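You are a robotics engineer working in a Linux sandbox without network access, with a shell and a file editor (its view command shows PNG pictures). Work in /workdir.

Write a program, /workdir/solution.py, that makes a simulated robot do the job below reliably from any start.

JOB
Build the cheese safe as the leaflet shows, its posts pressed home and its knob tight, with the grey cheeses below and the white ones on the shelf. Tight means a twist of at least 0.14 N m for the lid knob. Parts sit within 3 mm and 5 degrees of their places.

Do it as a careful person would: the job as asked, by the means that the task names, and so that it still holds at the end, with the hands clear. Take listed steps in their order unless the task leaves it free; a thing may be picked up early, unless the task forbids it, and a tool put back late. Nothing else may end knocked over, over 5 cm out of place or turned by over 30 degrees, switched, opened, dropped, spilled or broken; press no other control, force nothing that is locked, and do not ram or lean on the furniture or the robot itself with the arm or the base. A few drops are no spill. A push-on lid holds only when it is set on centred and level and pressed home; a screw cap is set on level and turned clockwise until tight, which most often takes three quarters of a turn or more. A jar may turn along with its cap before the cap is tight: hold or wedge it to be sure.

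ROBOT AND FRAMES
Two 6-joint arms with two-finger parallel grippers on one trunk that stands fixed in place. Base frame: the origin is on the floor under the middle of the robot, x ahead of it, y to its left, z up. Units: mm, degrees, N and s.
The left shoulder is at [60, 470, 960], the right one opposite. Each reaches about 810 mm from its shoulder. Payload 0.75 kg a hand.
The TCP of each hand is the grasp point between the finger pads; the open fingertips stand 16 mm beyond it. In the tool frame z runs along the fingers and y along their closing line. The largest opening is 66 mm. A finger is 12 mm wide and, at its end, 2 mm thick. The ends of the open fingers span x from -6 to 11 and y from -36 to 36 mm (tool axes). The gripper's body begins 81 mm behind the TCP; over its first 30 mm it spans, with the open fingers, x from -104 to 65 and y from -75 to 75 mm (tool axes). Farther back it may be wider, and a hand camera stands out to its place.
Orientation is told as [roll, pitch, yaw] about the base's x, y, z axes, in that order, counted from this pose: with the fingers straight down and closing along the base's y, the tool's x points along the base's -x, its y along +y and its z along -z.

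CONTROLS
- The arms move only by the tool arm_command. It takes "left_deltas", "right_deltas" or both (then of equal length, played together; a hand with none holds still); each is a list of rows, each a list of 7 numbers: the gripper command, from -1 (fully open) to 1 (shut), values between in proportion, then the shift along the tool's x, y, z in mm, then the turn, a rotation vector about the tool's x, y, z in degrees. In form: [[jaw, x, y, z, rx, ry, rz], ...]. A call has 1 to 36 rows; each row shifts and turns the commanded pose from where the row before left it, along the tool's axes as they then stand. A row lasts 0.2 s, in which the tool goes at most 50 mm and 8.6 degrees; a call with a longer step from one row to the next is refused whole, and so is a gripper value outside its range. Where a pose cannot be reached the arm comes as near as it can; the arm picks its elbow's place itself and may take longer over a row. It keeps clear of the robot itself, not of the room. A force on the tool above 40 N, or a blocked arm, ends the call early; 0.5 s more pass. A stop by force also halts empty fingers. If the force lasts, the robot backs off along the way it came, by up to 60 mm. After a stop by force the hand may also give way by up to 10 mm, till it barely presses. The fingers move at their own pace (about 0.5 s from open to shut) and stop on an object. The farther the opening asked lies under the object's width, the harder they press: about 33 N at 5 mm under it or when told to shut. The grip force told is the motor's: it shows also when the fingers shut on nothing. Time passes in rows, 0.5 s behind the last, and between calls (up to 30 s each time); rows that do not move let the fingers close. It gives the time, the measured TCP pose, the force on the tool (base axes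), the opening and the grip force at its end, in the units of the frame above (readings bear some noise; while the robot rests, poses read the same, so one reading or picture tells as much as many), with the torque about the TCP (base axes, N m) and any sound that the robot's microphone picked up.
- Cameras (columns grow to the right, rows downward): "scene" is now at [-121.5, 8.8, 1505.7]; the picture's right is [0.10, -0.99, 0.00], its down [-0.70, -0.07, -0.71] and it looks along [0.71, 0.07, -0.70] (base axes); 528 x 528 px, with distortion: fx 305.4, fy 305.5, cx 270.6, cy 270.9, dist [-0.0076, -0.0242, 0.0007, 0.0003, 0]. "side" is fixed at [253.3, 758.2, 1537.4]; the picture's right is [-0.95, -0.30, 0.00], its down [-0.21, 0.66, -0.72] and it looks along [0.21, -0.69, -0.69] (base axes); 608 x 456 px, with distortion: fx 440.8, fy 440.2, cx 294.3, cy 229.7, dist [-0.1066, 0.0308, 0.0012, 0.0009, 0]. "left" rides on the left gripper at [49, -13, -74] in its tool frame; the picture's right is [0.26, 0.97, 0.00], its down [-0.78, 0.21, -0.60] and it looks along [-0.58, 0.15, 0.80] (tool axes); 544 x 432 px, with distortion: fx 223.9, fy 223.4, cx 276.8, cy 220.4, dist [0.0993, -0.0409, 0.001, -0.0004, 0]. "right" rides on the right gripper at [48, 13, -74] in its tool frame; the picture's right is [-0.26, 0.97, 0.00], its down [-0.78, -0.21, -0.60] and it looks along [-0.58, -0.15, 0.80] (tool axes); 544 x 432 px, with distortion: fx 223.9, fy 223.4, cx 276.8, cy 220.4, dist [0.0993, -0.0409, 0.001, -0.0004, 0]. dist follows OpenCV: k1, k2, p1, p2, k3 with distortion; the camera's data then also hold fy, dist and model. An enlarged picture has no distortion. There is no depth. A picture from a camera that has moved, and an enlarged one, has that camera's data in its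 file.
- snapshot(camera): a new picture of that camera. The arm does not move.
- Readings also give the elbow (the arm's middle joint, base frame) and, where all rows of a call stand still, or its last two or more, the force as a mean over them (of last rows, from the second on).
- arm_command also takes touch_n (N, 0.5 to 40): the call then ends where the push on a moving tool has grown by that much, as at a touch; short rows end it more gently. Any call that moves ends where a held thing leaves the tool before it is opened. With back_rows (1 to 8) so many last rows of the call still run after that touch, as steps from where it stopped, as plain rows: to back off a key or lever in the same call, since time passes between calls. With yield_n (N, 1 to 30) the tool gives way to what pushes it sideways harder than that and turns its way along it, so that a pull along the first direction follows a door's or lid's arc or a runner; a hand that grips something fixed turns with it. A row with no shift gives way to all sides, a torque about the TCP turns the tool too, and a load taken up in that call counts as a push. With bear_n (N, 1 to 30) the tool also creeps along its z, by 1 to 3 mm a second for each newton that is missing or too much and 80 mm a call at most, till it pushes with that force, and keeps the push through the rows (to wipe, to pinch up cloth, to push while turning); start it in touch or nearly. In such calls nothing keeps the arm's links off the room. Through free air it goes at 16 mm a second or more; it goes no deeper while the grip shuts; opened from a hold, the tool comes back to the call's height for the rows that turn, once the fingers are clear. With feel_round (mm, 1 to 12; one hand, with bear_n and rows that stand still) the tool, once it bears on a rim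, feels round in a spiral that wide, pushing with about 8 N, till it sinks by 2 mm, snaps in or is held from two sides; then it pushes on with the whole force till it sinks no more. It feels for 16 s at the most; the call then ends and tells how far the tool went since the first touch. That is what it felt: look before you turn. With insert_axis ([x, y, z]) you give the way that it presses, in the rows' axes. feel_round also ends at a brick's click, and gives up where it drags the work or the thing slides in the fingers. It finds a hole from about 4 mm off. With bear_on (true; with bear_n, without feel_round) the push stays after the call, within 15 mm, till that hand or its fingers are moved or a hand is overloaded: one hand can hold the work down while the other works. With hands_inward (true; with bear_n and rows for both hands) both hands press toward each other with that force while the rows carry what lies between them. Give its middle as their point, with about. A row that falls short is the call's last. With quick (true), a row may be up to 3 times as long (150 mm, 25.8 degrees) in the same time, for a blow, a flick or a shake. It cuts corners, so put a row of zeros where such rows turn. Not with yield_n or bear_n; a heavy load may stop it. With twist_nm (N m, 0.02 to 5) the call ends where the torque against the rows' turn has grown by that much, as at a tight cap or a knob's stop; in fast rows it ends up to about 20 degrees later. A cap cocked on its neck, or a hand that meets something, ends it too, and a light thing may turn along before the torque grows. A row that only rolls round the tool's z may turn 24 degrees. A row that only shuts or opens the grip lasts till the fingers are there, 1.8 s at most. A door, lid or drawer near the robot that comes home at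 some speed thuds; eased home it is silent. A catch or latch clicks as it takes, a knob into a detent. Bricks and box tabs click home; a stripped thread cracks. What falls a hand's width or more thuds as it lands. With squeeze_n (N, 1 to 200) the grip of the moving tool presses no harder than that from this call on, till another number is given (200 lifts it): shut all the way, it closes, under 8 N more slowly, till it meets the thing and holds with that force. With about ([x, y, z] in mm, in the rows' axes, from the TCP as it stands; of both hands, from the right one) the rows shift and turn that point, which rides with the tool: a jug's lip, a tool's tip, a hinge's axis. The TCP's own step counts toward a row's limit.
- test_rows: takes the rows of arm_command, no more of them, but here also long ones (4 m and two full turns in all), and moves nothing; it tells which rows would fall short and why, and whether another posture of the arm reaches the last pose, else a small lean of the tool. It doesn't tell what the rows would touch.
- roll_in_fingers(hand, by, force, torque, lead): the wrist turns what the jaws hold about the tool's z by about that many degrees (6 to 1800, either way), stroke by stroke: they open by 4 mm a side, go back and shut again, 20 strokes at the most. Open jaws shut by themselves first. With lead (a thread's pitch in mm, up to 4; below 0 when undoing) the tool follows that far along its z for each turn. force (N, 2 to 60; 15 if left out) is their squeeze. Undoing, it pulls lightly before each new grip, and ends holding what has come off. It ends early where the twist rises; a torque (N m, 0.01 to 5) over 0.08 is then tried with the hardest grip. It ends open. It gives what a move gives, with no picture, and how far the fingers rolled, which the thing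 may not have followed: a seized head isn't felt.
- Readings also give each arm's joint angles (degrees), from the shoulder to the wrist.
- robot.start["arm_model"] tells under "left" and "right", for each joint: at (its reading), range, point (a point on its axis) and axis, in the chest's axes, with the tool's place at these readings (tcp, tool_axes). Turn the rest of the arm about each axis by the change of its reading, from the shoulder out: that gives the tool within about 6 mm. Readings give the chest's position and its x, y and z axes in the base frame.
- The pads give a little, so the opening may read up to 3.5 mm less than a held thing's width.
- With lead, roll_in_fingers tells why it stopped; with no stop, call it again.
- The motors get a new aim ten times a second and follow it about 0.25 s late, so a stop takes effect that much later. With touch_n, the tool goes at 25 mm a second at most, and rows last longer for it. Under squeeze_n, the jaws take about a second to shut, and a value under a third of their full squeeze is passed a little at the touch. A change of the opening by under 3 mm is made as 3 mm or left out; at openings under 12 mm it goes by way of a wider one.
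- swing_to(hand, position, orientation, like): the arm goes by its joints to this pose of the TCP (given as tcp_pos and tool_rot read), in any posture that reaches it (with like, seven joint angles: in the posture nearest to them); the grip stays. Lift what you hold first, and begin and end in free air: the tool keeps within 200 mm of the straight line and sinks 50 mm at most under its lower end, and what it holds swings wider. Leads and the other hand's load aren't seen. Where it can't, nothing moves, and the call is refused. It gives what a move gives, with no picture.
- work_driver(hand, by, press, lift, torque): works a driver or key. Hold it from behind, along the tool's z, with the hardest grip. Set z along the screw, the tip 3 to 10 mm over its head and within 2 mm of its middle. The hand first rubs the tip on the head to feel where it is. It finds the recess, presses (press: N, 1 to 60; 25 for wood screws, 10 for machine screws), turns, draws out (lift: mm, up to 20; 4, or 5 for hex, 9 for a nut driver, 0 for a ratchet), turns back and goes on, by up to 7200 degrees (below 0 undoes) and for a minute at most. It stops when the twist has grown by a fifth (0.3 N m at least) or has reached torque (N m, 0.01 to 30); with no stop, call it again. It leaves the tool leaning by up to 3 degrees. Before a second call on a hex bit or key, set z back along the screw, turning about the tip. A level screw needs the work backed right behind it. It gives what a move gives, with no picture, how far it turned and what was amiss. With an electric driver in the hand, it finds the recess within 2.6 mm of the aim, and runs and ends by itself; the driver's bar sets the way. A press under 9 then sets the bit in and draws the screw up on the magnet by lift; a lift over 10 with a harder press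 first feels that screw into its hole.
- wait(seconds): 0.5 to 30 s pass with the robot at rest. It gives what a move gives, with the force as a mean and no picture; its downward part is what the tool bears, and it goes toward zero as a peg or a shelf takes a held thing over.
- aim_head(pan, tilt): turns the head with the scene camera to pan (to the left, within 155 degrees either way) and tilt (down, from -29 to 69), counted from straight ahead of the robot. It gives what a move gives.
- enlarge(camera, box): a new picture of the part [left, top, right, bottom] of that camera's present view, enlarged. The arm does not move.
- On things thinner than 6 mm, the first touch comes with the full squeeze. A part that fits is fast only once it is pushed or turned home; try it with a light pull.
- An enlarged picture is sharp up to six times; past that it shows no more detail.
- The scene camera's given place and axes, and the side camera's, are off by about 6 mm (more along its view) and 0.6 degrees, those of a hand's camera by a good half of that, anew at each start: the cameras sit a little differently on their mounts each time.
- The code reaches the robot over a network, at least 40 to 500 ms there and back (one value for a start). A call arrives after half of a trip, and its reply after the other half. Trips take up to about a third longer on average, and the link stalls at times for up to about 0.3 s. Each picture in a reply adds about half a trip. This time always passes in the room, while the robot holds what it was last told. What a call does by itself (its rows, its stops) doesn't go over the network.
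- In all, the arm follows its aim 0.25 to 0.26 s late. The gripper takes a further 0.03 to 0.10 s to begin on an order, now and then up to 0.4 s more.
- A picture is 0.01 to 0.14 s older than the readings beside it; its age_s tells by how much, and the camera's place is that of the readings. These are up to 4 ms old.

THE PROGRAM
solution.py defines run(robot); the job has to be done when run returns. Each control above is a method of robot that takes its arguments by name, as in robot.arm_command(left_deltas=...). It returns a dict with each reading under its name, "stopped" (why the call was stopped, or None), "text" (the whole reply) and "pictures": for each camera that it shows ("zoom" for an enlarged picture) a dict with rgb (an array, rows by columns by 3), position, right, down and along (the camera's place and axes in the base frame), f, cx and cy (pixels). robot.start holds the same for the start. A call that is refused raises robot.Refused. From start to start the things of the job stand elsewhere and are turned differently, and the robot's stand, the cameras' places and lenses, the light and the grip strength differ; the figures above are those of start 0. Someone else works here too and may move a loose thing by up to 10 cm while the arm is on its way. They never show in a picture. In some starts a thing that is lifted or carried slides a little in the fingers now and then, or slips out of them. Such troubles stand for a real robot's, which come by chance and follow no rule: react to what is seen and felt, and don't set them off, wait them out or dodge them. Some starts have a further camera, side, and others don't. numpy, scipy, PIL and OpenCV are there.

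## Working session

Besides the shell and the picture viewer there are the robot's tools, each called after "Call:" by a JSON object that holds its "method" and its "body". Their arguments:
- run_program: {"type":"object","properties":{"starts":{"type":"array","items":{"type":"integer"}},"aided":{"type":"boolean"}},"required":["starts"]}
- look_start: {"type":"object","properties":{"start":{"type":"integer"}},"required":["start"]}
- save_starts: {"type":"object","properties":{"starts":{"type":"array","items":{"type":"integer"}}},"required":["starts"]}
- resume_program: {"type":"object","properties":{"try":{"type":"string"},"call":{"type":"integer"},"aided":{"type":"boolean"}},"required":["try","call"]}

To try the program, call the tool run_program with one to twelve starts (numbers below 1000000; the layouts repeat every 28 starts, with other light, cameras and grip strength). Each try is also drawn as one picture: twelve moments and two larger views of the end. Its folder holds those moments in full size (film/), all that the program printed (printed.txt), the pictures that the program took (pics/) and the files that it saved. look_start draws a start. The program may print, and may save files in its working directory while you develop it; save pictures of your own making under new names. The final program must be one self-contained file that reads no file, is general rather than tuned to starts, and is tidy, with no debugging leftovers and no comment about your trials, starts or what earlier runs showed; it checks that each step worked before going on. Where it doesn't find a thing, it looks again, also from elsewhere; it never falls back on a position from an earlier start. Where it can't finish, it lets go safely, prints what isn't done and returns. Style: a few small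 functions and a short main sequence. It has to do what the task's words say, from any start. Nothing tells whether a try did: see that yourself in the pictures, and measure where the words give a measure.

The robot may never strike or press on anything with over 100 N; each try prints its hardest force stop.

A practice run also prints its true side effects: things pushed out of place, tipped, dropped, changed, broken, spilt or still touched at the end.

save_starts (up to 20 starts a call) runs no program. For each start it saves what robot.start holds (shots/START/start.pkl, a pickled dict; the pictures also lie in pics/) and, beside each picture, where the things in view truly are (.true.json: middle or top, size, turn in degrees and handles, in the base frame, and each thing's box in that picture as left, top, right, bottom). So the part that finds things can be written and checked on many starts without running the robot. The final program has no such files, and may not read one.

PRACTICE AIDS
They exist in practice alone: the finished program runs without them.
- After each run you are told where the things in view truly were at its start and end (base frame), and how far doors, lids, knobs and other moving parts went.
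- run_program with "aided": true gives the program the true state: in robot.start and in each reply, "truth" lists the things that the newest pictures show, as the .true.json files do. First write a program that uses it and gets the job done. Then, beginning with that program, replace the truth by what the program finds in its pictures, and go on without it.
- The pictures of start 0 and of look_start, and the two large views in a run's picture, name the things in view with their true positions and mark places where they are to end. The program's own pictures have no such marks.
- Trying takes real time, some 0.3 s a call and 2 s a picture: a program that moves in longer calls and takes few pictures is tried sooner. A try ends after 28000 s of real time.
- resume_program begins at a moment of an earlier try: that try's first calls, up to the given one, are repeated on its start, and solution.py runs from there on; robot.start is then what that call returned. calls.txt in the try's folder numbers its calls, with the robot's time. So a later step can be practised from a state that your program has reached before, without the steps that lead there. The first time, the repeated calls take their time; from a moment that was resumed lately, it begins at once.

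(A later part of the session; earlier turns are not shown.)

```bash
cd /workdir; cat src/50_plan.py src/60_bench.py src/65_survey.py
```

```text
# ---------------------------------------------------------------- choosing grips and ways

def aim(heading, tilt, roll=0):
    """The turn of a tool that leans from straight down by tilt, toward that heading."""
    return about(2, heading) @ about(1, -tilt) @ DOWN @ about(2, roll)


def grip_at(point, heading, tilt, roll, depth=4):
    """A tool pose with the point between the pads, so far beyond the TCP."""
    return pose(point, aim(heading, tilt, roll)) @ pose((-3, 0, -depth))


def lifted(T, rise):
    return pose((0, 0, rise)) @ T


def backed(T, way):
    return T @ pose((0, 0, -way))


class Room:
    """The solids that an arm has to keep clear of."""

    def __init__(self, things):
        solids = [(thing.pose, np.array(solid[:3]), solid[3]) for thing in things for solid in thing.shape.solids]
        self.back = np.array([inverse(T @ pose(ranges.mean(1))) for T, ranges, _ in solids])
        self.radius = np.array([radius for *_, radius in solids])
        self.half = np.array([np.ptp(ranges, axis=1) / 2 - (radius, radius, 0) for _, ranges, radius in solids])

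    def gaps(self, points, k=slice(None)):
        """The distance from each solid to each point."""
        own = points @ self.back[k, :3, :3].transpose(0, 2, 1) + self.back[k, None, :3, 3]
        out = np.maximum(np.abs(own) - self.half[k, None], 0)
        return np.hypot(np.maximum(np.hypot(out[..., 0], out[..., 1]) - self.radius[k, None], 0), out[..., 2])

    def gap(self, points, weights=1):
        middle = points.mean(0, keepdims=True)
        near = self.gaps(middle)[:, 0] < np.linalg.norm(points - middle, axis=1).max() + 40
        return (self.gaps(points, near) * weights).min(initial=40)

    def clearance(self, chain, q, opening):
        """How far the hand and the forearm stay off; the fingertips' gaps count more, as they are known best."""
        tool, (_, _, elbow, wrist, *_), _ = chain.links(q)
        fingers = np.vstack([(FINGER_SKIN + (0, opening / 2, 0)) * (1, side, 1) for side in (1, -1)])
        limb = np.vstack([np.linspace(carry(tool, (0, 0, -150)), wrist, 3), np.linspace(wrist, elbow, 10)])
        return min(self.gap(carry(tool, fingers), np.interp(fingers[:, 2], (-40, 10), (1, 2.5))),
                   self.gap(carry(tool, PALM_SKIN)), self.gaps(limb).min() - 36)


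def strain(chain, tool):
    """The joint angles for a tool pose, and a cost that grows near the ends of the reach and the joints."""
    spare, q = chain.spare(tool), chain.joints(tool)
    play = min((q - LIMITS[:, 0]).min(), (LIMITS[:, 1] - q).min())
    return q, (12 / spare) ** 2 + (9 / play) ** 2 if spare > 3 and play > 5 else np.inf


def station_cost(arm, room, tool, opening, rise, most=np.inf):
    """The cost of taking or leaving a thing with this tool pose, and the free pose to come from and go to."""
    (q, cost), (high, more) = strain(arm.chain, tool), strain(arm.chain, lifted(tool, rise))
    cost = max(cost, more) + (np.abs(q - high).max() / 60) ** 2
    if cost >= most:
        return np.inf, None
    gap = room.clearance(arm.chain, q, opening)
    if gap < 1 or cost + (10 / gap) ** 2 >= most:
        return np.inf, None
    ways = []
    for out in (backed(tool, 50), lifted(backed(tool, 35), 25), lifted(tool, 45), lifted(backed(tool, 20), 55)):
        (end, extra), middle = strain(arm.chain, out), arm.chain.joints(between(tool, out, 2)[0])
        if extra < np.inf:
            stops = (middle, 1), (end, 1.5), (raised(arm.chain, end, 35), 2), (raised(arm.chain, end, 70), 2)
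            gaps = [gap] + [room.clearance(arm.chain, joints, opening) / share for joints, share in stops]
            ways.append((cost + extra / 4 + (10 / max(min(gaps), .1)) ** 2, out))
    return min(ways, key=lambda way: way[0], default=(np.inf, None))


def raised(chain, q, rise):
    """The joints with the tool that much higher, and drawn in as far as the reach needs."""
    tool = lifted(chain.tool(q), rise)
    wrist = carry(tool, (0, 0, -HAND)) - chain.shoulder
    share = min(1, np.sqrt(max(585 ** 2 - wrist[2] ** 2, 1)) / np.hypot(*wrist[:2]))
    return np.clip(chain.joints(pose((*(share - 1) * wrist[:2], 0)) @ tool), LIMITS[:, 0] + 8, LIMITS[:, 1] - 8)


def route(arm, room, goal, least=.2):
    """Tool poses on a clear way to the goal's joint angles, led over the things as far as needed; or None."""
    chain, start = arm.chain, arm.joints
    load = [carry(arm.load.local, points) for points in arm.load.shape.skins()] if arm.load else []

    def gap(q):
        return min([room.clearance(chain, q, max(arm.jaw, arm.opening))] + [room.gap(carry(chain.tool(q), p)) for p in load])

    ends, ways = [(chain.tool(q), gap(q)) for q in (start, goal)], []
    up, down = ([q] + [raised(chain, q, rise) for rise in range(28, 200, 28)] for q in (start, goal))
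    for first, last in sorted(product((0, 1, 2, 4, 7), repeat=2), key=sum):
        knots = up[:first + 1] + down[last::-1]
        path = [q for a, b in zip(knots, knots[1:])
                for q in np.linspace(a, b, int(max(np.abs(b - a) * (9, 9, 8, 4, 4, 3)) / 20) + 2)[1:]]
        tools = [chain.tool(q) for q in path]
        wanted = [min([22] + [.8 * free + .1 * apart(end, tool) for end, free in ends]) for tool in tools]
        ways.append((min((gap(q) + 1) / (need + 1) for q, need in zip(path, wanted)), tools))
        if ways[-1][0] >= 1:
            break
    share, tools = max(ways, key=lambda way: way[0])
    return tools if share > least else None

# ---------------------------------------------------------------- the bench

PARK, WORK_TOP = np.array([-32, -5, 85, 0, 75, 0.]), 780
TRUNK = Body('trunk', holder_shape((-200, 205), (-500, 500), (0, 835)))
STANDING, WOBBLE = np.array([1, 1, .05, .03, .03, 1.]), np.array([.15, .15, .05, .03, .03, .1])
NUDGES, SLIPS = np.outer((2, 8), STANDING), np.outer((1, 4, 10), (1, .3, 1, .8, 2, .8))
ROLLS = (1.2, 1.2, .5, .1, .1, .1), (3, 3, 4, 12, 12, 12), (8, 8, 5, 12, 12, 12)


class Bench:
    """The arms, the cameras, the things, and what is believed of their poses."""

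    def __init__(self, robot):
        self.robot, self.belief, self.watcher, self.plan = robot, Belief(), None, None
        self.things, self.lost, self.misses, self.shunned, self.mounted = [], [], [], [], {}
        picture = robot.start['pictures']['scene']
        self.head = Body('head', local=picture_pose(picture))
        self.eye = Camera('scene', picture, np.eye(4), self.head)
        self.belief.doubt(self.eye, (5, 5, 8, .5, .5, .5))
        self.table = Body('table', SHAPES['table'], pose((0, 0, WORK_TOP)))
        self.arms = left, right = [Arm(robot, side, self.belief) for side in ('left', 'right')]
        left.other, right.other = right, left

    @property
    def base(self):
        return self.named('base')[0]

    def named(self, name):
        return [thing for thing in self.things if thing.name == name]

    def add(self, name, local, parent):
        self.things.append(Body(name, SHAPES[name], local, parent))
        return self.things[-1]

    def hand_over(self, thing, parent, spread, local=None):
        """From now on the thing rides on that parent."""
        thing.put(thing.pose if local is None else parent.pose @ local, parent)
        self.belief.doubt(thing, spread, keep=0)

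    def room(self, without=None, extra=()):
        return Room([self.table, TRUNK, *extra] + [thing for thing in self.things if thing is not without])

    def view(self, points, most=6):
        return View(self.eye.shoot(self.robot, points, most), self.eye)

    def bodies(self):
        """All that may hide a thing."""
        return [thing for thing in self.things if thing not in self.lost] + [part for arm in self.arms for part in arm.parts]

    def match(self, views, seen):
        """Fits the bodies to the views, leaving out those that don't fit; returns those that fit well."""
        while True:
            fit = Fit(views, seen, self.bodies(), self.belief).search().polish()
            tried, seen = seen, [body for body in seen if fit.shows(body, .4)]
            if seen and all(body in seen or fit.count(body)[0] < 25 for body in tried):
                self.belief.learn(fit)
                return [body for body in seen if fit.shows(body, .7)]
            fit.undo()
            if not seen:
                return []

    def seek(self, views, thing, arm):
        """Looks for a thing with more and more doubt of its pose, and takes the best fit; tells whether there is one.

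        A cheese's outline tells its middle well but hardly its lean, so its turn is left as it was.
        """
        held, cheese, fits = thing is arm.load, thing.shape is CHEESE, []
        known, turn = self.belief.cover, thing.local[:3, :3]
        for level, spread in enumerate(ROLLS if cheese else SLIPS if held else NUDGES):
            self.belief.cover = known.copy()
            self.belief.doubt(thing, spread, frame=arm.pinch if held and not cheese else pose(thing.centre))
            fit = Fit(views, [thing], self.bodies(), self.belief).search().polish()
            if fit.shows(thing, .45):
                fits.append((fit.count(thing)[1] - .07 * level, level, fit, self.belief.cover))
            fit.undo()
            if fits and fits[-1][0] > .8:
                break
        _, level, fit, self.belief.cover = max(fits, default=(0, 0, None, known))
        if fit:
            self.belief.learn(fit)
        if cheese and level:
            thing.local = pose(carry(thing.local, CHEESE.middle), turn) @ pose(-CHEESE.middle)
            self.belief.doubt(thing, (1.5, 1.5, 1.5, .1, .1, .1), keep=0)
        return fit is not None

    def panorama(self):
        """Three enlarged pictures side by side, which show the whole work top."""
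        wide, side = self.eye.size[0], self.eye.size[0] / 3
        top = round(self.eye.project(carry(self.table.pose, [(490, 0, 30)]))[0][0, 1] - side / 2)
        tiles = [self.robot.enlarge(camera='scene', box=[k * side, top, (k + 1) * side, top + side])['pictures']['zoom']
                 for k in (0, 2, 1)]
        whole = {**tiles[2], 'cx': tiles[2]['cx'] + wide, 'rgb': np.tile(tiles[2]['rgb'], (1, 3, 1))}
        for tile in tiles:
            s = whole['f'] / tile['f']
            warp = np.array([[s, 0, whole['cx'] - s * tile['cx']], [0, s, whole['cy'] - s * tile['cy']]])
            cv2.warpAffine(tile['rgb'], warp, whole['rgb'].shape[1::-1], whole['rgb'], borderMode=cv2.BORDER_TRANSPARENT)
        return View(whole, self.eye)

    def look(self, arm, wanted=(), points=None, loose=None):
        """Corrects the poses of the hand, its load and the things; the head and a watching hand look at the points.

        The load and a loose thing may have moved, so they are fitted after the rest.
        """
        views, found = [arm.view()], []
        if points is not None:
            views += [self.view(points)] + [other.view(points) for other in self.arms if other is self.watcher]
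        for view in views:
            found += self.match([view], [thing for thing in self.things if thing not in (arm.load, loose)])
        for thing in wanted:
            if thing not in found and not self.seek(views, thing, arm):
                if thing is arm.load:
                    raise Trouble(f'the {thing.name} is not seen in the hand')
                self.miss(thing)

    def miss(self, thing, why='is not where it was'):
        self.lost.append(thing)
        self.misses.append(thing.pose)
        raise Trouble(f'the {thing.name} {why}')

    def travel(self, arm, tool):
        arm.sync(arm.command)
        path = route(arm, self.room(arm.load, arm.other.parts), arm.chain.joints(tool))
        if path is None:
            raise Trouble('there is no clear way')
        self.watcher = None if self.watcher is arm else self.watcher
        arm.follow(path)

    def watch(self, arm, points, tool):
        """Brings the idle hand to where it sees the points from another side than the working hand, bound for the tool pose."""
        other, middle, spots = arm.other, points.mean(0), []
        other.jaw = WIDEST
        room, sight = self.room(extra=arm.parts + [Body('hand', GRIPPER, tool)]), unit(middle - arm.camera.at)
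        for heading, tilt, far in product(range(-120, 121, 15), (45, 55, 65, 75), (170, 220)):
            spot = backed(pose(middle + (0, 0, 35), aim(heading, tilt, 180)), far)
            (q, cost), eye = strain(other.chain, spot), (spot @ other.mount)[:3, 3]
            if cost < 1 and room.clearance(other.chain, q, WIDEST) > 35:
                spots.append((cost + 3 * hidden(eye, points, arm.parts).mean() + (unit(middle - eye) @ sight) ** 2, spot))
        for _, spot in sorted(spots, key=lambda spot: spot[0])[:8]:
            if route(other, room, other.chain.joints(spot), least=.9):
                with suppress(Trouble):
                    self.travel(other, spot)
                    self.watcher = other
                return

    def park(self, *arms):
        for arm in arms:
            if np.abs(arm.joints - PARK).max() > 5:
                self.travel(arm, arm.chain.tool(PARK))

    def calibrate(self, arm):
        """Finds the camera's place on the hand from the fingers, and the joints' offsets from the kit."""
        middle = self.base.at
        for tilt, heading, opening in ((15, 25, WIDEST), (35, -15, 18)):
            spot = np.array([middle[0] - 110, middle[1] / 2 - 170 * arm.chain.sign, middle[2] + 230])
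            arm.jaw = opening
            self.travel(arm, pose(spot, aim(heading * arm.chain.sign, tilt, 180)))
            views = [arm.view()]
            self.match(views, arm.fingers)
            if len(self.match(views, self.things)) < 3:
                raise Trouble(f'the {arm.name} hand does not see the kit')
        self.park(arm)


# ---------------------------------------------------------------- finding the things

AREA, CELL = ((320, 760), (-660, 660)), 220
WOOD, TEAL = ((15, 90), (4, 26), (27, 65)), ((20, 78), (-22, -7), (-10, 10))
GREY, WHITE = ((18, 64), (-3, 2), (-9, 8)), ((66, 100), (-6, 4), (-4, 24))
FLAT, FACING = [spin(yaw) for yaw in range(-88, 90, 4)], [spin(yaw) for yaw in range(-24, 25, 4)]


class Looks:
    """A thing's colour, how it may stand or lie, the score that shows it, and how far it may lean."""

    def __init__(self, colour, standing, least, lying=(), lean=(.02, .02)):
        self.colour, self.standing, self.least, self.lying = colour, standing, least, list(lying)
        self.spread = np.array([5, 5, .05, *lean, 4])


def on_its_side(radius, middle, step):
    return [spin(yaw) @ pose((0, 0, radius), (0, 90, 0)) @ pose((0, 0, -middle)) for yaw in range(0, 360, step)]


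LOOKS = {
    'base': Looks(WOOD, [lifted(T, BASE_HIGH) for T in FLAT], .33), 'lid': Looks(WOOD, FLAT, .4), 'shelf': Looks(WOOD, FLAT, .33),
    'row of posts': Looks(WOOD, FACING, .25), 'post': Looks(WOOD, [], .25, on_its_side(12, 57, 6)),
    'long panel': Looks(TEAL, FACING, .22, lean=(.1, 1)), 'end panel': Looks(TEAL, FACING, .18, lean=(.1, 2)),
    'white cheese': Looks(WHITE, [pose()], .22, on_its_side(24.5, 16, 20)),
    'grey cheese': Looks(GREY, [pose()], .17, on_its_side(24.5, 16, 20)),
    'knob': Looks(WHITE, [pose()], .22, on_its_side(17, 22, 20))}
KIT = ['lid', 'shelf', 'row of posts', *['long panel'] * 2, *['end panel'] * 2, *['white cheese', 'grey cheese'] * 2, 'knob']
TOPS = {'lid': LID_TOP, 'shelf': SHELF_THICK, 'base': 0, 'stand': TENON}


def silhouette(view, bodies):
    mask = np.zeros(view.size[::-1], np.uint8)
    for body in bodies:
        for block in body.shape.shown:
            pixels, p = view.project(carry(body.pose, block.points))
            if p[:, 2].min() > 15:
                cv2.fillConvexPoly(mask, cv2.convexHull(np.int32(pixels + .5)), 1)
    return mask > 0


def support(marks, tints, reach, shifts=np.zeros((1, 3))):
    """For each shift of the body, how near its marks lie to edges and how well its colour fills its outline.

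    A line with the same on both sides, like a joint between boards, is no outline.
    """
    view, body = marks.view, marks.body
    (pixels, normals, _), mask = marks.linear([]), silhouette(view, [body])
    p = np.float32(view.project(carry(body.pose, marks.own))[1])[:, :, None] + np.float32(shifts @ view.pose[:3, :3]).T
    at = view.f * p[:, :2] / np.maximum(p[:, 2:], 1) + np.float32(view.axis[:, None])
    sides = [view.cells(at + np.float32(side * normals[:, :, None])) for side in (-5, 5)]
    like, light = (np.array([tint[cells] for cells in sides]) for tint in tints)
    inside = np.array([mask[tuple(np.int32(pixels + side * normals + .5).T[::-1])] for side in (-5, 5)])
    real = np.abs(like[0] - like[1]) + np.abs(light[0] - light[1]) / 8 + (inside[0] == inside[1])[:, None]
    edges = (view.nearness(reach, normals, at) * np.minimum(real, 1)).sum(0) / (len(p) + 10)
    return edges * (like[inside].sum(0) / (inside.sum() + 4) - .25 * like[~inside].sum(0) / ((~inside).sum() + 4) + .3)


def guesses(view, shape, tints, stances):
    """Poses in a square around each of these, the likeliest first."""
    shifts, found = box(*[np.arange(2, CELL, 4) - CELL / 2] * 2, [0]), []
    for stance in stances:
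        score = support(Marks(view, Body('guess', shape, stance), [], most=90), tints, 3, shifts)
        for _ in range(5):
            best = score.argmax()
            found.append((score[best], pose(shifts[best]) @ stance))
            score[np.linalg.norm(shifts - shifts[best], axis=1) < 15] = -1
    return [T for _, T in sorted(found, key=lambda guess: -guess[0])]


def all_over(stances, z):
    return [pose((x, y, z)) @ T for x, y, T in product(*(range(low + CELL // 2, high, CELL) for low, high in AREA), stances)]


def merit(view, body, known, tints):
    """How well the view shows the body. A lid looks much like the boards of the work top, but for its stud."""
    score = support(Marks(view, body, known), tints, 2)[0]
    if body.name == 'lid':
        pixels, normals, _ = Marks(view, Body('stud', SHAPES['stud'], body.pose), known, gap=2).linear([])
        score += .4 * (view.nearness(2, normals, pixels[:, :, None]).sum() / (len(pixels) + 1) - .2)
    return score


def find(bench, view, name, stances, spread, hints=()):
    """The best pose for a thing of that name that the view shows besides the known ones, or None."""
    shape, looks, known = SHAPES[name], LOOKS[name], bench.bodies()
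    alike = [body for body in known if body.name in LOOKS and LOOKS[body.name].colour == looks.colour]
    tints = view.tints(looks.colour, silhouette(view, alike))
    room, core, tries = Room(known + [bench.table]), np.vstack(list(shape.skins())), []
    for T in guesses(view, shape, tints, stances):
        points = carry(T, core)
        foot = points[points[:, 2] < points[:, 2].min() + 3].mean(0) - np.outer((3, 7, 12), (0, 0, 1))
        rests = name == 'base' or room.gaps(foot).min() == 0 and (room.gaps(points + (0, 0, 3)).min(0) == 0).mean() < .05
        if rests and all(apart(T, other) > 14 for other, _ in tries):
            tries.append((T, spread))
        if len(tries) >= 30:
            break
    best = looks.least, None
    for T, spread in tries + [(T, (1.5, 1.5, 4, 1, 1, 1)) for T in hints]:
        body, belief = Body(name, shape, T), Belief()
        belief.doubt(body, spread, frame=pose(body.centre))
        if Fit([view], [body], known, belief).search(600).polish().shows(body, .5):
            against = (lean_of(T) > 45) + sum(apart(body.pose, missed) < 40 for missed in bench.misses)
            best = max(best, (merit(view, body, known, tints) - .04 * against, body.pose), key=lambda found: found[0])
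    return best[1]


def lookouts(bench):
    """Views of the work top: the head's first, then from each empty hand held high over it."""
    yield bench.panorama()
    for arm in bench.arms:
        for x, y in ((400, 330), (500, 260), (420, 70)) if arm.load is None else ():
            bench.travel(arm, pose(bench.table.at + (x, -y * arm.chain.sign, 290), aim(0, 15, 180)))
            yield arm.view()
        bench.park(arm)


def pin(bench, view, things):
    """Ties the poses of things that were just found to the view that showed them."""
    for thing in things:
        bench.belief.doubt(thing, LOOKS[thing.name].spread * (4, 4, 1, 1, 1, 1), keep=0, frame=pose(thing.centre))
    bench.belief.learn(Fit([view], things, bench.bodies(), bench.belief).polish((1.3, 1.3)))


def unpack(bench, name, T):
    """Adds the things that were found at that pose, with their holders."""
    local = inverse(bench.table.pose) @ T
    if name == 'row of posts':
        posts = [bench.add('post', local @ pose((0, y, TENON)), bench.table) for y in ROW]
        bench.add('stand', local, bench.table)
        return posts
    if 'panel' in name:
        bench.add('rack', spin(yaw_of(T), local[:3, 3]), bench.table)
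    return [bench.add(name, local, bench.table)]


def survey(bench):
    """Finds the base, which tells the work top's height, and then the rest of the kit."""
    wanted, bench.things = list(KIT), []
    for view in lookouts(bench):
        found = []
        for rise in () if bench.things else (0, -50, 50):
            T = find(bench, view, 'base', all_over(LOOKS['base'].standing, WORK_TOP + rise), (12, 12, 12, 0, 0, 4))
            if T is not None:
                bench.table.local = pose((0, 0, T[2, 3] - BASE_HIGH))
                bench.belief.doubt(bench.table, (0, 0, 10, 0, 0, 0), keep=0)
                found = unpack(bench, 'base', T)
                break
        for name in list(wanted) if bench.things else ():
            T = find(bench, view, name, all_over(LOOKS[name].standing, bench.table.at[2]), LOOKS[name].spread)
            if T is not None:
                found += unpack(bench, name, T)
                wanted.remove(name)
        if found:
            pin(bench, view, found)
        if not wanted:
            return
    raise Trouble('not found: ' + ', '.join(wanted))


def relocate(bench, thing, hints):
    """Finds a thing again: at one of these poses, or wherever else it may stand or lie."""
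    looks = LOOKS[thing.name]
    tops = [top for name in TOPS for top in bench.named(name) if thing not in top.line()]
    stances = all_over(looks.standing + looks.lying, bench.table.at[2])
    stances += [pose(top.at + (0, 0, TOPS[top.name])) @ T for top, T in product(tops, looks.standing + looks.lying)]
    for view in lookouts(bench):
        T = find(bench, view, thing.name, stances, looks.spread, hints)
        if T is not None:
            centre = carry(T, [thing.shape.middle])
            under = [top for top in tops if centre[0, 2] > top.at[2] and Room([top]).gap(centre * (1, 1, 0) + (0, 0, top.centre[2])) < 10]
            thing.put(T, max(under, key=lambda top: top.at[2], default=bench.table))
            return pin(bench, view, [thing])
    raise Trouble(f'the {thing.name} is nowhere to be seen')
```

```bash
cd /workdir; cat src/70_kinds.py src/90_main.py dev/exp.py dev/debug.py
```

```text
# ---------------------------------------------------------------- how each part is handled

HOVER, RAIL, THREAD, TIGHT = 14, HIGH - 9, 3, .14


class Kind:
    """How a part is handled. Grips are (tool pose on the part, cost); turns are its symmetries.

    It comes free of its holder after a lift by out, and meets the rim of its place at the height rim. Where the
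    reach demands it, it may be taken with skewed jaws, or be left to slide the last of the way down its grooves.
    """

    def __init__(self, grips, turns, width, opening, out, rim, play, squeeze=200, guide=0, skews=(0,), slides=(0,)):
        self.grips, self.turns = sorted(grips, key=lambda grip: grip[1]), turns
        self.width, self.opening, self.out, self.rim, self.squeeze = width, opening, out, rim, squeeze
        self.play, self.guide, self.skews, self.slides, self.release = np.array(play), guide, skews, slides, width + 10


def leaning(points, headings, tilts, rolls=(180, 0), depth=4):
    """Grips from these points, headings and tilts; those with the camera on top see more and are preferred."""
    return [(grip_at(point, heading, tilt, roll, depth), cost + (roll == 0))
            for (point, cost), heading, tilt, roll in product(points, headings, tilts, rolls)]


def rail_grips(places, headings):
    """Grips on a panel's top rail. Held far off its middle, a panel swings in the fingers."""
    return leaning([((0, y, RAIL), (y / 25) ** 2) for y in places], headings, (0, 20, 30, 40, 50, 55, 60, 65, 70, 80), depth=7)


QUARTERS, ANY_TURN, IN_GROOVES = range(0, 360, 90), range(0, 360, 10), (.5, .7, 4, .5, .3, .3)
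POST_FOOT = Kind(leaning([((0, 0, z), z / 30) for z in (25, 45, 65)], QUARTERS, range(30, 81, 10)), [0], 24, 44, 0, 0, STANDING)
ROUND = Kind(leaning([((0, 0, 19), 0)], [0], range(12, 70, 8), depth=3) + leaning([((0, 0, 18), 2)], [0], range(12, 70, 8), depth=7),
             ANY_TURN, 49, 64, 40, 0, STANDING * 2, squeeze=4.5)
KINDS = {
    'post': Kind(leaning([((0, 0, z), z / 200) for z in (60, 85, 110)], [0], range(30, 81, 10), [180]),
                 QUARTERS, 24, 44, 28, TENON, (.2, .2, 1, .2, .2, .5)),
    'grey cheese': ROUND, 'white cheese': ROUND,
    'end panel': Kind(rail_grips(range(-40, 41, 20), (90, -90)), [0], 6, 24, 32, POST_HIGH, IN_GROOVES,
                      guide=10, slides=(0, 10, 20)),
    'long panel': Kind(rail_grips(range(-75, 76, 15), [90]), (0, 180), 6, 38, 32, POST_HIGH, IN_GROOVES,
                       guide=10, skews=(0, 5, -5, 8, -8, 10, -10, 12, -12, 14, -14), slides=(0, 10, 20, 30)),
    'shelf': Kind(leaning([((0, 0, 32), 0)], range(0, 180, 10), range(20, 71, 10), depth=6),
                  (0, 180), 18, 36, 25, POST_HIGH - LEDGE_HIGH, (1.5, 1.5, 2, 1, 1, 1)),
    'lid': Kind(leaning([((0, 0, 24), 0)], range(0, 180, 10), range(20, 61, 8), depth=11), (0, 180), 8, 26, 25, LID_UNDER, (2, 2, 2, 1, 1, 1)),
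    'knob': Kind(leaning([((0, 0, 25), 0)], [0], range(20, 61, 8)), ANY_TURN, 34, 52, 30, STUD - THREAD, (1, 1, 2, 1, 1, 0), squeeze=22)}


class Plan:
    """Which arm takes a thing by which grip, and which of the equal poses of its place it goes to."""

    def __init__(self, bench, thing, place, kind=None, arms=None, most=np.inf):
        kind = self.kind = kind or KINDS[thing.name]
        self.thing, self.origin = thing, Body(thing.name, thing.shape, thing.local, thing.parent)
        self.cost, self.arm, self.final, self.rim, self.troubles = most, None, True, kind.rim, 0
        rooms = bench.room(thing, extra=[place]), bench.room()
        for (grip, cost), arm in product(kind.grips, arms or bench.arms):
            cost += 5 * sum(grip is other for other in bench.shunned)
            more, last, end, way_out = self.ending(arm, rooms[0], place, grip, kind.slides, self.cost - cost)
            starts = [(pose(grip[:3, 3], about(2, skew) @ grip[:3, :3]), kind.out, abs(skew) / 3) for skew in kind.skews]
            rest, first, start, way_in = self.station(arm, rooms[1], thing, starts, kind.opening, self.cost - cost - more)
            if cost + more + rest < self.cost:
                self.cost, self.arm, self.chosen, self.entry, self.exit = cost + more + rest, arm, grip, way_in, way_out
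                self.grip, self.pick, self.slide = spin(first) @ grip, spin(first) @ start, end[2, 3] - grip[2, 3]
                self.held, self.place = self.grip, Body(place.name, place.shape, place.local @ spin(last - first), place.parent)

    def station(self, arm, room, body, choices, opening, most):
        """The cheapest of these tool poses on the body, in any of its turns, and the free way to it."""
        best = np.inf, None, None, None
        for (grip, rise, extra), turn in product(choices, self.kind.turns if most > 0 else ()):
            tool = body.pose @ spin(turn) @ grip
            cost, free = station_cost(arm, room, tool, opening, rise, min(best[0], most) - extra)
            if cost + extra < best[0]:
                best = cost + extra, turn, grip, inverse(tool) @ free
        return best

    def ending(self, arm, room, place, grip, slides, most):
        ends = [(lifted(grip, slide), self.rim + HOVER - slide, slide / 8) for slide in slides]
        return self.station(arm, room, place, ends, self.kind.release, most)

    def slid(self):
        return apart(self.held, inverse(self.thing.local)) > 13

    def adapt(self, bench):
        """Chooses anew how the thing goes to its place, as it now lies in the fingers."""
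        grip, place = inverse(self.thing.local), self.place
        slides = range(0, 61, 10) if self.kind.guide and self.final else [0]
        _, turn, end, way_out = self.ending(self.arm, bench.room(self.thing, [place]), place, grip, slides, 80)
        if end is None:
            raise Trouble(f'the {place.name} has slid too far in the fingers')
        self.held, self.exit, self.slide, place.local = grip, way_out, end[2, 3] - grip[2, 3], place.local @ spin(turn)

    def turn_back(self):
        """From now on the thing is bound for where it came from."""
        self.place, self.held, self.exit = self.origin, self.grip, self.entry
        self.final, self.rim, self.slide = False, self.kind.out - 12 if self.kind.rim else 0, 0

    def tool(self, rise=0, aside=(0, 0)):
        """The tool pose that holds the thing so far over its place."""
        return pose((*aside, rise)) @ self.place.pose @ inverse(self.thing.local)

    def height(self):
        return self.thing.at[2] - self.place.at[2]

    def astray(self):
        """How far the thing's corners lie aside from the line over its place."""
        corners = self.thing.shape.bounds * ((0, 0, 1) if self.kind.turns is ANY_TURN else 1)
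        return np.linalg.norm((carry(self.thing.pose, corners) - carry(self.place.pose, corners))[:, :2], axis=1).max()

    def outline(self, rise):
        return around(self.thing.shape, lifted(self.place.pose, rise))


def around(shape, T):
    """Points around a thing at that pose."""
    return carry(T, shape.bounds + 20 * np.sign(shape.bounds - shape.middle))


def choose(bench, things, place):
    """The best plan for one of these things; where the way by a resting place is better, the plan to go there."""
    best = min((Plan(bench, thing, place, most=60) for thing in things), key=lambda plan: plan.cost)
    cost = best.cost - 4
    for thing, spot in product(things, resting_places(bench, place) if cost > 4 else ()):
        first, home = Plan(bench, thing, spot, most=cost), (thing.local, thing.parent)
        thing.local, thing.parent = spot.local, spot.parent
        second = Plan(bench, thing, place, most=cost - first.cost)
        thing.local, thing.parent = home
        if first.arm and second.arm and thing.parent is not spot.parent:
            best, cost, first.final, first.rim = first, first.cost + second.cost, False, 0
    if best.arm is None:
        bench.miss(things[0], 'is out of reach')
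    return best


def resting_places(bench, place):
    """Where one hand can leave a thing for the other."""
    if place.name == 'lid':
        return [Body('lid', place.shape, pose((-22, y, POST_HIGH)), bench.base) for y in (-35, 35)]
    if place.name in ('grey cheese', 'white cheese', 'knob'):
        spots = [Body(place.name, place.shape, pose((-4, y, TENON)), *bench.named('stand')) for y in (0, -60, 60)]
        return [spot for spot in spots if Room([bench.base]).gap(spot.centre[None]) > 31]
    return []


# ---------------------------------------------------------------- the job

def get_ready(bench):
    """Takes the hands out of the head's view, finds the kit, and learns where the hands truly are."""
    below = Room([Body('table', SHAPES['table'], pose((0, 0, min(arm.hand.at[2] for arm in bench.arms) - 70)))])
    for arm in bench.arms:
        arm.sync()
        arm.follow(route(arm, below, PARK, least=-1))
    survey(bench)
    for arm in bench.arms:
        bench.calibrate(arm)


def steps(bench):
    """The leaflet's steps in their order: what is done, by which function, and with what."""
    def part(name, local, parent):
        return name, mount, Body(name, SHAPES[name], local, parent)

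    yield 'finding the kit', get_ready
    base, home, (shelf,), (lid,) = bench.base, bench.base.pose, bench.named('shelf'), bench.named('lid')
    yield from (part('post', pose(corner), base) for corner in CORNERS)
    yield 'drawing the base near', draw_near, home
    yield from (part('grey cheese', pose((0, y, 0)), base) for y in (-DISC_Y, DISC_Y))
    yield from (part('end panel', spin(90 * side, (0, POST_Y * side, 0)), base) for side in (1, -1))
    yield part('shelf', spin(90, (0, 0, LEDGE_HIGH)), base)
    yield from (part('white cheese', pose((y * np.sign(shelf.local[1, 0]), 0, SHELF_THICK)), shelf) for y in (-DISC_Y, DISC_Y))
    yield 'drawing the base near', draw_near, home
    yield from (part('long panel', pose((x, 0, 0)), base) for x in (POST_X, -POST_X))
    yield part('lid', pose((0, 0, POST_HIGH - LID_UNDER)), base)
    yield part('knob', pose((0, 0, LID_TOP + THREAD)), lid)
    yield 'tightening the knob', tighten


def clear_hands(bench):
    """Puts back or sets down what is still held, and takes both hands away."""
    for let_go in (put_back, set_down):
        if bench.plan:
            with suppress(Trouble):
                let_go(bench, bench.plan)
    for arm in bench.arms:
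        with suppress(Trouble):
            withdraw(bench, arm)
            bench.park(arm)


def run(robot):
    bench = Bench(robot)
    for what, step, *details in steps(bench):
        try:
            persist(bench, step, *details)
        except Trouble as trouble:
            print(f'Not done: {what} and all that follows ({trouble}).')
            break
    clear_hands(bench)
RESUME, STOP = None, 99
def run(robot):
    bench = begin(robot, RESUME and '/workdir/runs/%s/ck/%s.pkl' % RESUME)
    try:
        for k, (what, step, *details) in enumerate(steps(bench)):
            if RESUME and k <= RESUME[1]: continue
            log('STEP', k, what)
            try:
                persist(bench, step, *details)
            except Trouble as trouble:
                print(f'Not done: {what} ({trouble})'[:90]); log('GAVE UP', what)
                break
            report(bench); save(bench, k)
            if k == STOP: break
        clear_hands(bench); bench.panorama(); truth(*NAMES.values()); log('END', len(TROUBLES), 'troubles')
    except Exception as e:
        log('CRASH', traceback.format_exc()); print(repr(e)[:80])

# ================================================================ dev only
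import pickle, time, os, warnings, traceback
warnings.filterwarnings('ignore')
np.set_printoptions(precision=2, suppress=True, linewidth=220)
LOG = []
NAMES = {'cheese safe base':'base','corner post':'post','end panel':'end panel','long panel':'long panel','slatted shelf':'shelf','grey goat cheese':'grey cheese','white goat cheese':'white cheese','cheese safe lid':'lid','lid knob':'knob'}
class Spy:
    Refused = None
    def __init__(s, robot):
        s.r, s.start, s.n, s.truth, s.last, s.Refused, s.pics = robot, robot.start, 0, robot.start.get('truth'), robot.start, robot.Refused, 0
    def __getattr__(s, k):
        if k.startswith('__') or k == 'r': raise AttributeError(k)
        def call(**a):
            s.n += 1
            r = getattr(s.r, k)(**a)
            if r.get('truth'): s.truth = r['truth']
            if 'clock' in r: s.last = r
            if k == 'enlarge': s.pics += 1
            extra = [l for l in r['text'].split('\n') if k != 'enlarge' and not l.startswith(('clock', 'left_', 'right_', 'chest', 'head pan', 'truth', 'left joints', 'right joints', 'taken'))]
            if extra or r.get('stopped'): log('TEXT', k, r.get('stopped'), [e[:200] for e in extra], repr(r.get('heard')))
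            return r
        return call
    def __getstate__(s): return dict(n=s.n, truth=s.truth, last={k: v for k, v in s.last.items() if k != 'pictures'}, pics=s.pics)
SPY = None
def log(*a):
    with open('log.txt', 'a') as f: print('%4d %6.1f' % (SPY.n, SPY.last['clock']) if SPY else '', *a, file=f)
def overlay(fit, view):
    s = 2
    im = cv2.resize(view.rgb[..., ::-1].copy(), None, fx=s, fy=s, interpolation=cv2.INTER_CUBIC) if getattr(view, 'im', None) is None else view.im
    for m, h in fit.met.items():
        if m.view is view:
            for p, ok in zip(view.project(carry(m.body.pose, m.own))[0], h):
                cv2.circle(im, tuple(int(x) for x in np.clip((p + .5) * s - .5, -999, 9999) * 16), 20, (255, 0, 0) if ok else (0, 0, 255), -1, cv2.LINE_AA, 4)
    view.im = im
    os.makedirs('ov', exist_ok=True)
    cv2.imwrite('ov/%04d.jpg' % view.n, im, [1, 80])
_view = View.__init__
def view_init(s, *a): _view(s, *a); s.n = SPY.n if SPY else 0
View.__init__ = view_init
_polish = Fit.polish
def polish(s, *a, **k):
    _polish(s, *a, **k)
    if len(s.free) == 1 and s.free[0].parent is None and s.free[0].shape: return s
    per = ' '.join('%s:%d/%.2f' % (b.name[:5], *s.count(b)) for b in s.seen if s.count(b)[0])
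    sh = s.shift.reshape(-1, 6)
    big = ' '.join('%s(%.1f,%.1f)' % (b.name[:5], np.linalg.norm(x[:3]), np.linalg.norm(x[3:])) for b, x in zip(s.free, sh) if np.abs(x * (1, 1, 1, 2, 2, 2)).max() > .5)
    log('  fit', [v.name[0] + '%d' % v.f for v in s.views], per, '|', big, '| chi %.0f' % (s.shift @ np.linalg.solve(s.prior, s.shift) if len(sh) else 0))
    for v in s.views: overlay(s, v)
    return s
Fit.polish = polish
def force(s): return np.array(SPY.last[s.name + '_ft_force'])
_follow = Arm.follow
MOVES = []
def follow(s, path, *a, **k):
    q0, c0, t0, tr = s.q.copy(), s.chain.joints(s.command, s.q), SPY.last['clock'], s.trim.copy()
    _follow(s, path, *a, **k)
    MOVES.append(dict(n=SPY.n, side=s.name, q0=q0, c0=c0, q1=s.q.copy(), c1=s.chain.joints(s.command, s.q), way=s.way, moved=s.moved, trim=tr, k=k, a=a, len=len(path), F=force(s), dt=SPY.last['clock'] - t0,
        want=s.chain.joints(path[-1] @ inverse(s.hand.local), s.q) - s.offsets, load=s.load and s.load.name))
    h = s.hand.pose
    log('  move', s.name[0], len(path), 'at', h[:3, 3].round(1), 'err', h[:3, 3] - path[-1][:3, 3], step_of(h @ inverse(path[-1]))[3:], 'F', force(s), 'op', s.opening, a or '', k or '')
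Arm.follow = follow
_sync = Arm.sync
def sync(s, command=None):
    h = s.hand.pose; _sync(s, command); log('  sync', s.name[0], 'told' if command is not None else 'rest', 'jump', step_of(inverse(h) @ s.hand.pose))
Arm.sync = sync
def true_pose(t):
    c, n = t['centre'], NAMES.get(t['name']); z0, z1 = t['foot_top_z']
    return n, {'base': spin(t['yaw'] + 90, (*c[:2], z1)), 'post': spin(t['yaw'], (*c[:2], z1 - 130)), 'end panel': pose((c[0] + 6.7, c[1], z0), (0, -1.9, 0)), 'long panel': spin(t['yaw'] + 90, (*c[:2], z0)),
            'shelf': spin(t['yaw'], (*c[:2], z0)), 'lid': spin(t['yaw'] + 90, (*c[:2], z0))}.get(n, spin(0, (*c[:2], z0)))
def report(bench, tag=''):
    log('STATE', tag, 'offs', *[a.offsets for a in bench.arms], 'cam', *[step_of(inverse(a.mount) @ a.camera.local) for a in bench.arms], 'eye', step_of(bench.eye.local), 'table', bench.table.at[2].round(1))
def register():
    import sys, types
    m = sys.modules['sol'] = types.ModuleType('sol')
    for k, v in list(globals().items()):
        if isinstance(v, type) and v.__module__ in (__name__, 'sol', 'builtins') and k[0].isupper(): v.__module__ = 'sol'; setattr(m, k, v)
def save(bench, tag):
    os.makedirs('ck', exist_ok=True); pickle.dump(bench, open('ck/%s.pkl' % tag, 'wb')); log('CHECKPOINT', tag, 'call', SPY.n)
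def begin(robot, ck=None):
    global SPY
    SPY = Spy(robot); register()
    if ck is None: return Bench(SPY)
    bench = pickle.load(open(ck, 'rb'))
    SPY.n = bench.robot.__dict__['n']; bench.robot = SPY
    for a in bench.arms: a.robot = SPY
    for a in bench.arms: a.read(robot.start if 'left_joint angles' in robot.start else SPY.wait(seconds=.5))
    for t in bench.things: t.shape = SHAPES[t.name]
    if isinstance(bench.mounted, list): bench.mounted, bench.misses = dict(enumerate(bench.mounted)), []
    bench.arms[0].other, bench.arms[1].other = bench.arms[::-1]
    return bench
_match = Bench.match
def match(s, views, seen, *a):
    out = _match(s, views, seen, *a)
    os.makedirs('views', exist_ok=True)
    for v in views:
        bodies = s.things + [p for a in s.arms for p in (a.hand, *a.fingers)]
        pickle.dump(dict(name=v.name, rgb=cv2.imencode('.jpg', v.rgb[..., ::-1], [1, 97])[1], f=v.f, cx=v.axis[0], cy=v.axis[1], T=v.pose, bodies=[(b.name, b.pose, b.parent.name) for b in bodies], truth=SPY.truth), open('views/%04d.pkl' % v.n, 'wb'))
    return out
Bench.match = match
def truth(*names): log('TRUTH', [(NAMES[t['name']], *t['centre'], t['tilt'], t['yaw']) for t in SPY.truth or [] if NAMES.get(t['name']) in names])
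def finish():
    pickle.dump(MOVES, open('moves.pkl', 'wb'))
def traced(name, after=None):
    fn = globals()[name]
    def wrapper(*a, **k):
        log('>', name); t = time.time()
        out = fn(*a, **k)
        if after: after(out, *a)
        return out
    globals()[name] = wrapper
def rel(plan): return step_of(inverse(plan.place.pose) @ plan.thing.pose)
def told(p, *a):
    T, U = p.thing.pose @ p.pick, p.place.pose @ p.grip
    log('PLAN', p.thing.name, p.arm.name, 'final' if p.final else 'RELAY', 'cost %.1f' % p.cost, 'grip', p.grip[:3, 3], 'tilt %.0f' % (180 - lean_of(T)), 'roll', 180 * int(T[2, 0] > 0), 'head', *['%.0f' % np.degrees(np.arctan2(X[1, 2], X[0, 2])) for X in (T, U)], 'spare', *['%.0f' % p.arm.chain.spare(X) for X in (T, U)], 'slide %.0f' % p.slide)
traced('choose', told)
for _n in ('line_up', 'sink'): traced(_n, lambda out, *a: (log('REL', out, a[2:], rel(a[1])), near_truth(a[1])))
def near_truth(plan):
    c = carry(plan.thing.pose, plan.thing.shape.bounds.mean(0)); ts = [t for t in SPY.truth or [] if NAMES.get(t['name']) == plan.thing.name]; tb = [t for t in SPY.truth or [] if NAMES.get(t['name']) == 'base']
    if ts and tb:
        t = min(ts, key=lambda t: np.linalg.norm(t['centre'] - c)); B = plan.place.line()[-2].pose
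        log('   TRUE in base', carry(inverse(true_pose(tb[0])[1]), t['centre']).round(1), 'tilt', t['tilt'], 'yaw', wrap(t['yaw'] - tb[0]['yaw'], 90), '| believed', carry(inverse(B), c).round(1), '| base', tb[0]['centre'], tb[0]['yaw'], B[:3, 3].round(1))
traced('leave', lambda out, bench, plan: (log('LEFT', plan.thing.name, rel(plan), 'sits', sits(plan.thing, plan.place, 2)), near_truth(plan)))
for _n in ('grasp', 'press_home', 'put_in', 'withdraw', 'put_back'): traced(_n)
traced('find', lambda T, bench, view, name, *a: log('FOUND', name, None if T is None else (T[:3, 3].round(), round(yaw_of(T)), round(lean_of(T))), [t['centre'] for t in SPY.truth or [] if NAMES.get(t['name']) == name]))
_panorama = Bench.panorama
def panorama(bench):
    v = _panorama(bench); os.makedirs('pano', exist_ok=True)
    if SPY.truth: SPY.snapshot(camera='scene')
    pickle.dump(dict(name='scene', rgb=cv2.imencode('.png', v.rgb[..., ::-1])[1], f=v.f, cx=v.axis[0], cy=v.axis[1], T=v.pose, truth=SPY.truth, bodies=[(b.name, b.pose, b.parent.name) for b in bench.things]), open('pano/%04d.pkl' % v.n, 'wb'))
    return v
Bench.panorama = panorama
def trouble_init(s, *a):
    Exception.__init__(s, *a); log('TROUBLE', *a, '@', '<'.join(f.name for f in traceback.extract_stack()[-2:-9:-1] if f.name not in ('wrapper', 'follow', 'run', 'persist', '<module>'))); TROUBLES.append(1)
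TROUBLES = []
Trouble.__init__ = trouble_init
_tight = is_tight
def is_tight(twists):
    if len(twists) != is_tight.n: is_tight.n = len(twists); log('TWIST', twists[-1])
    return _tight(twists)
is_tight.n = 0
```

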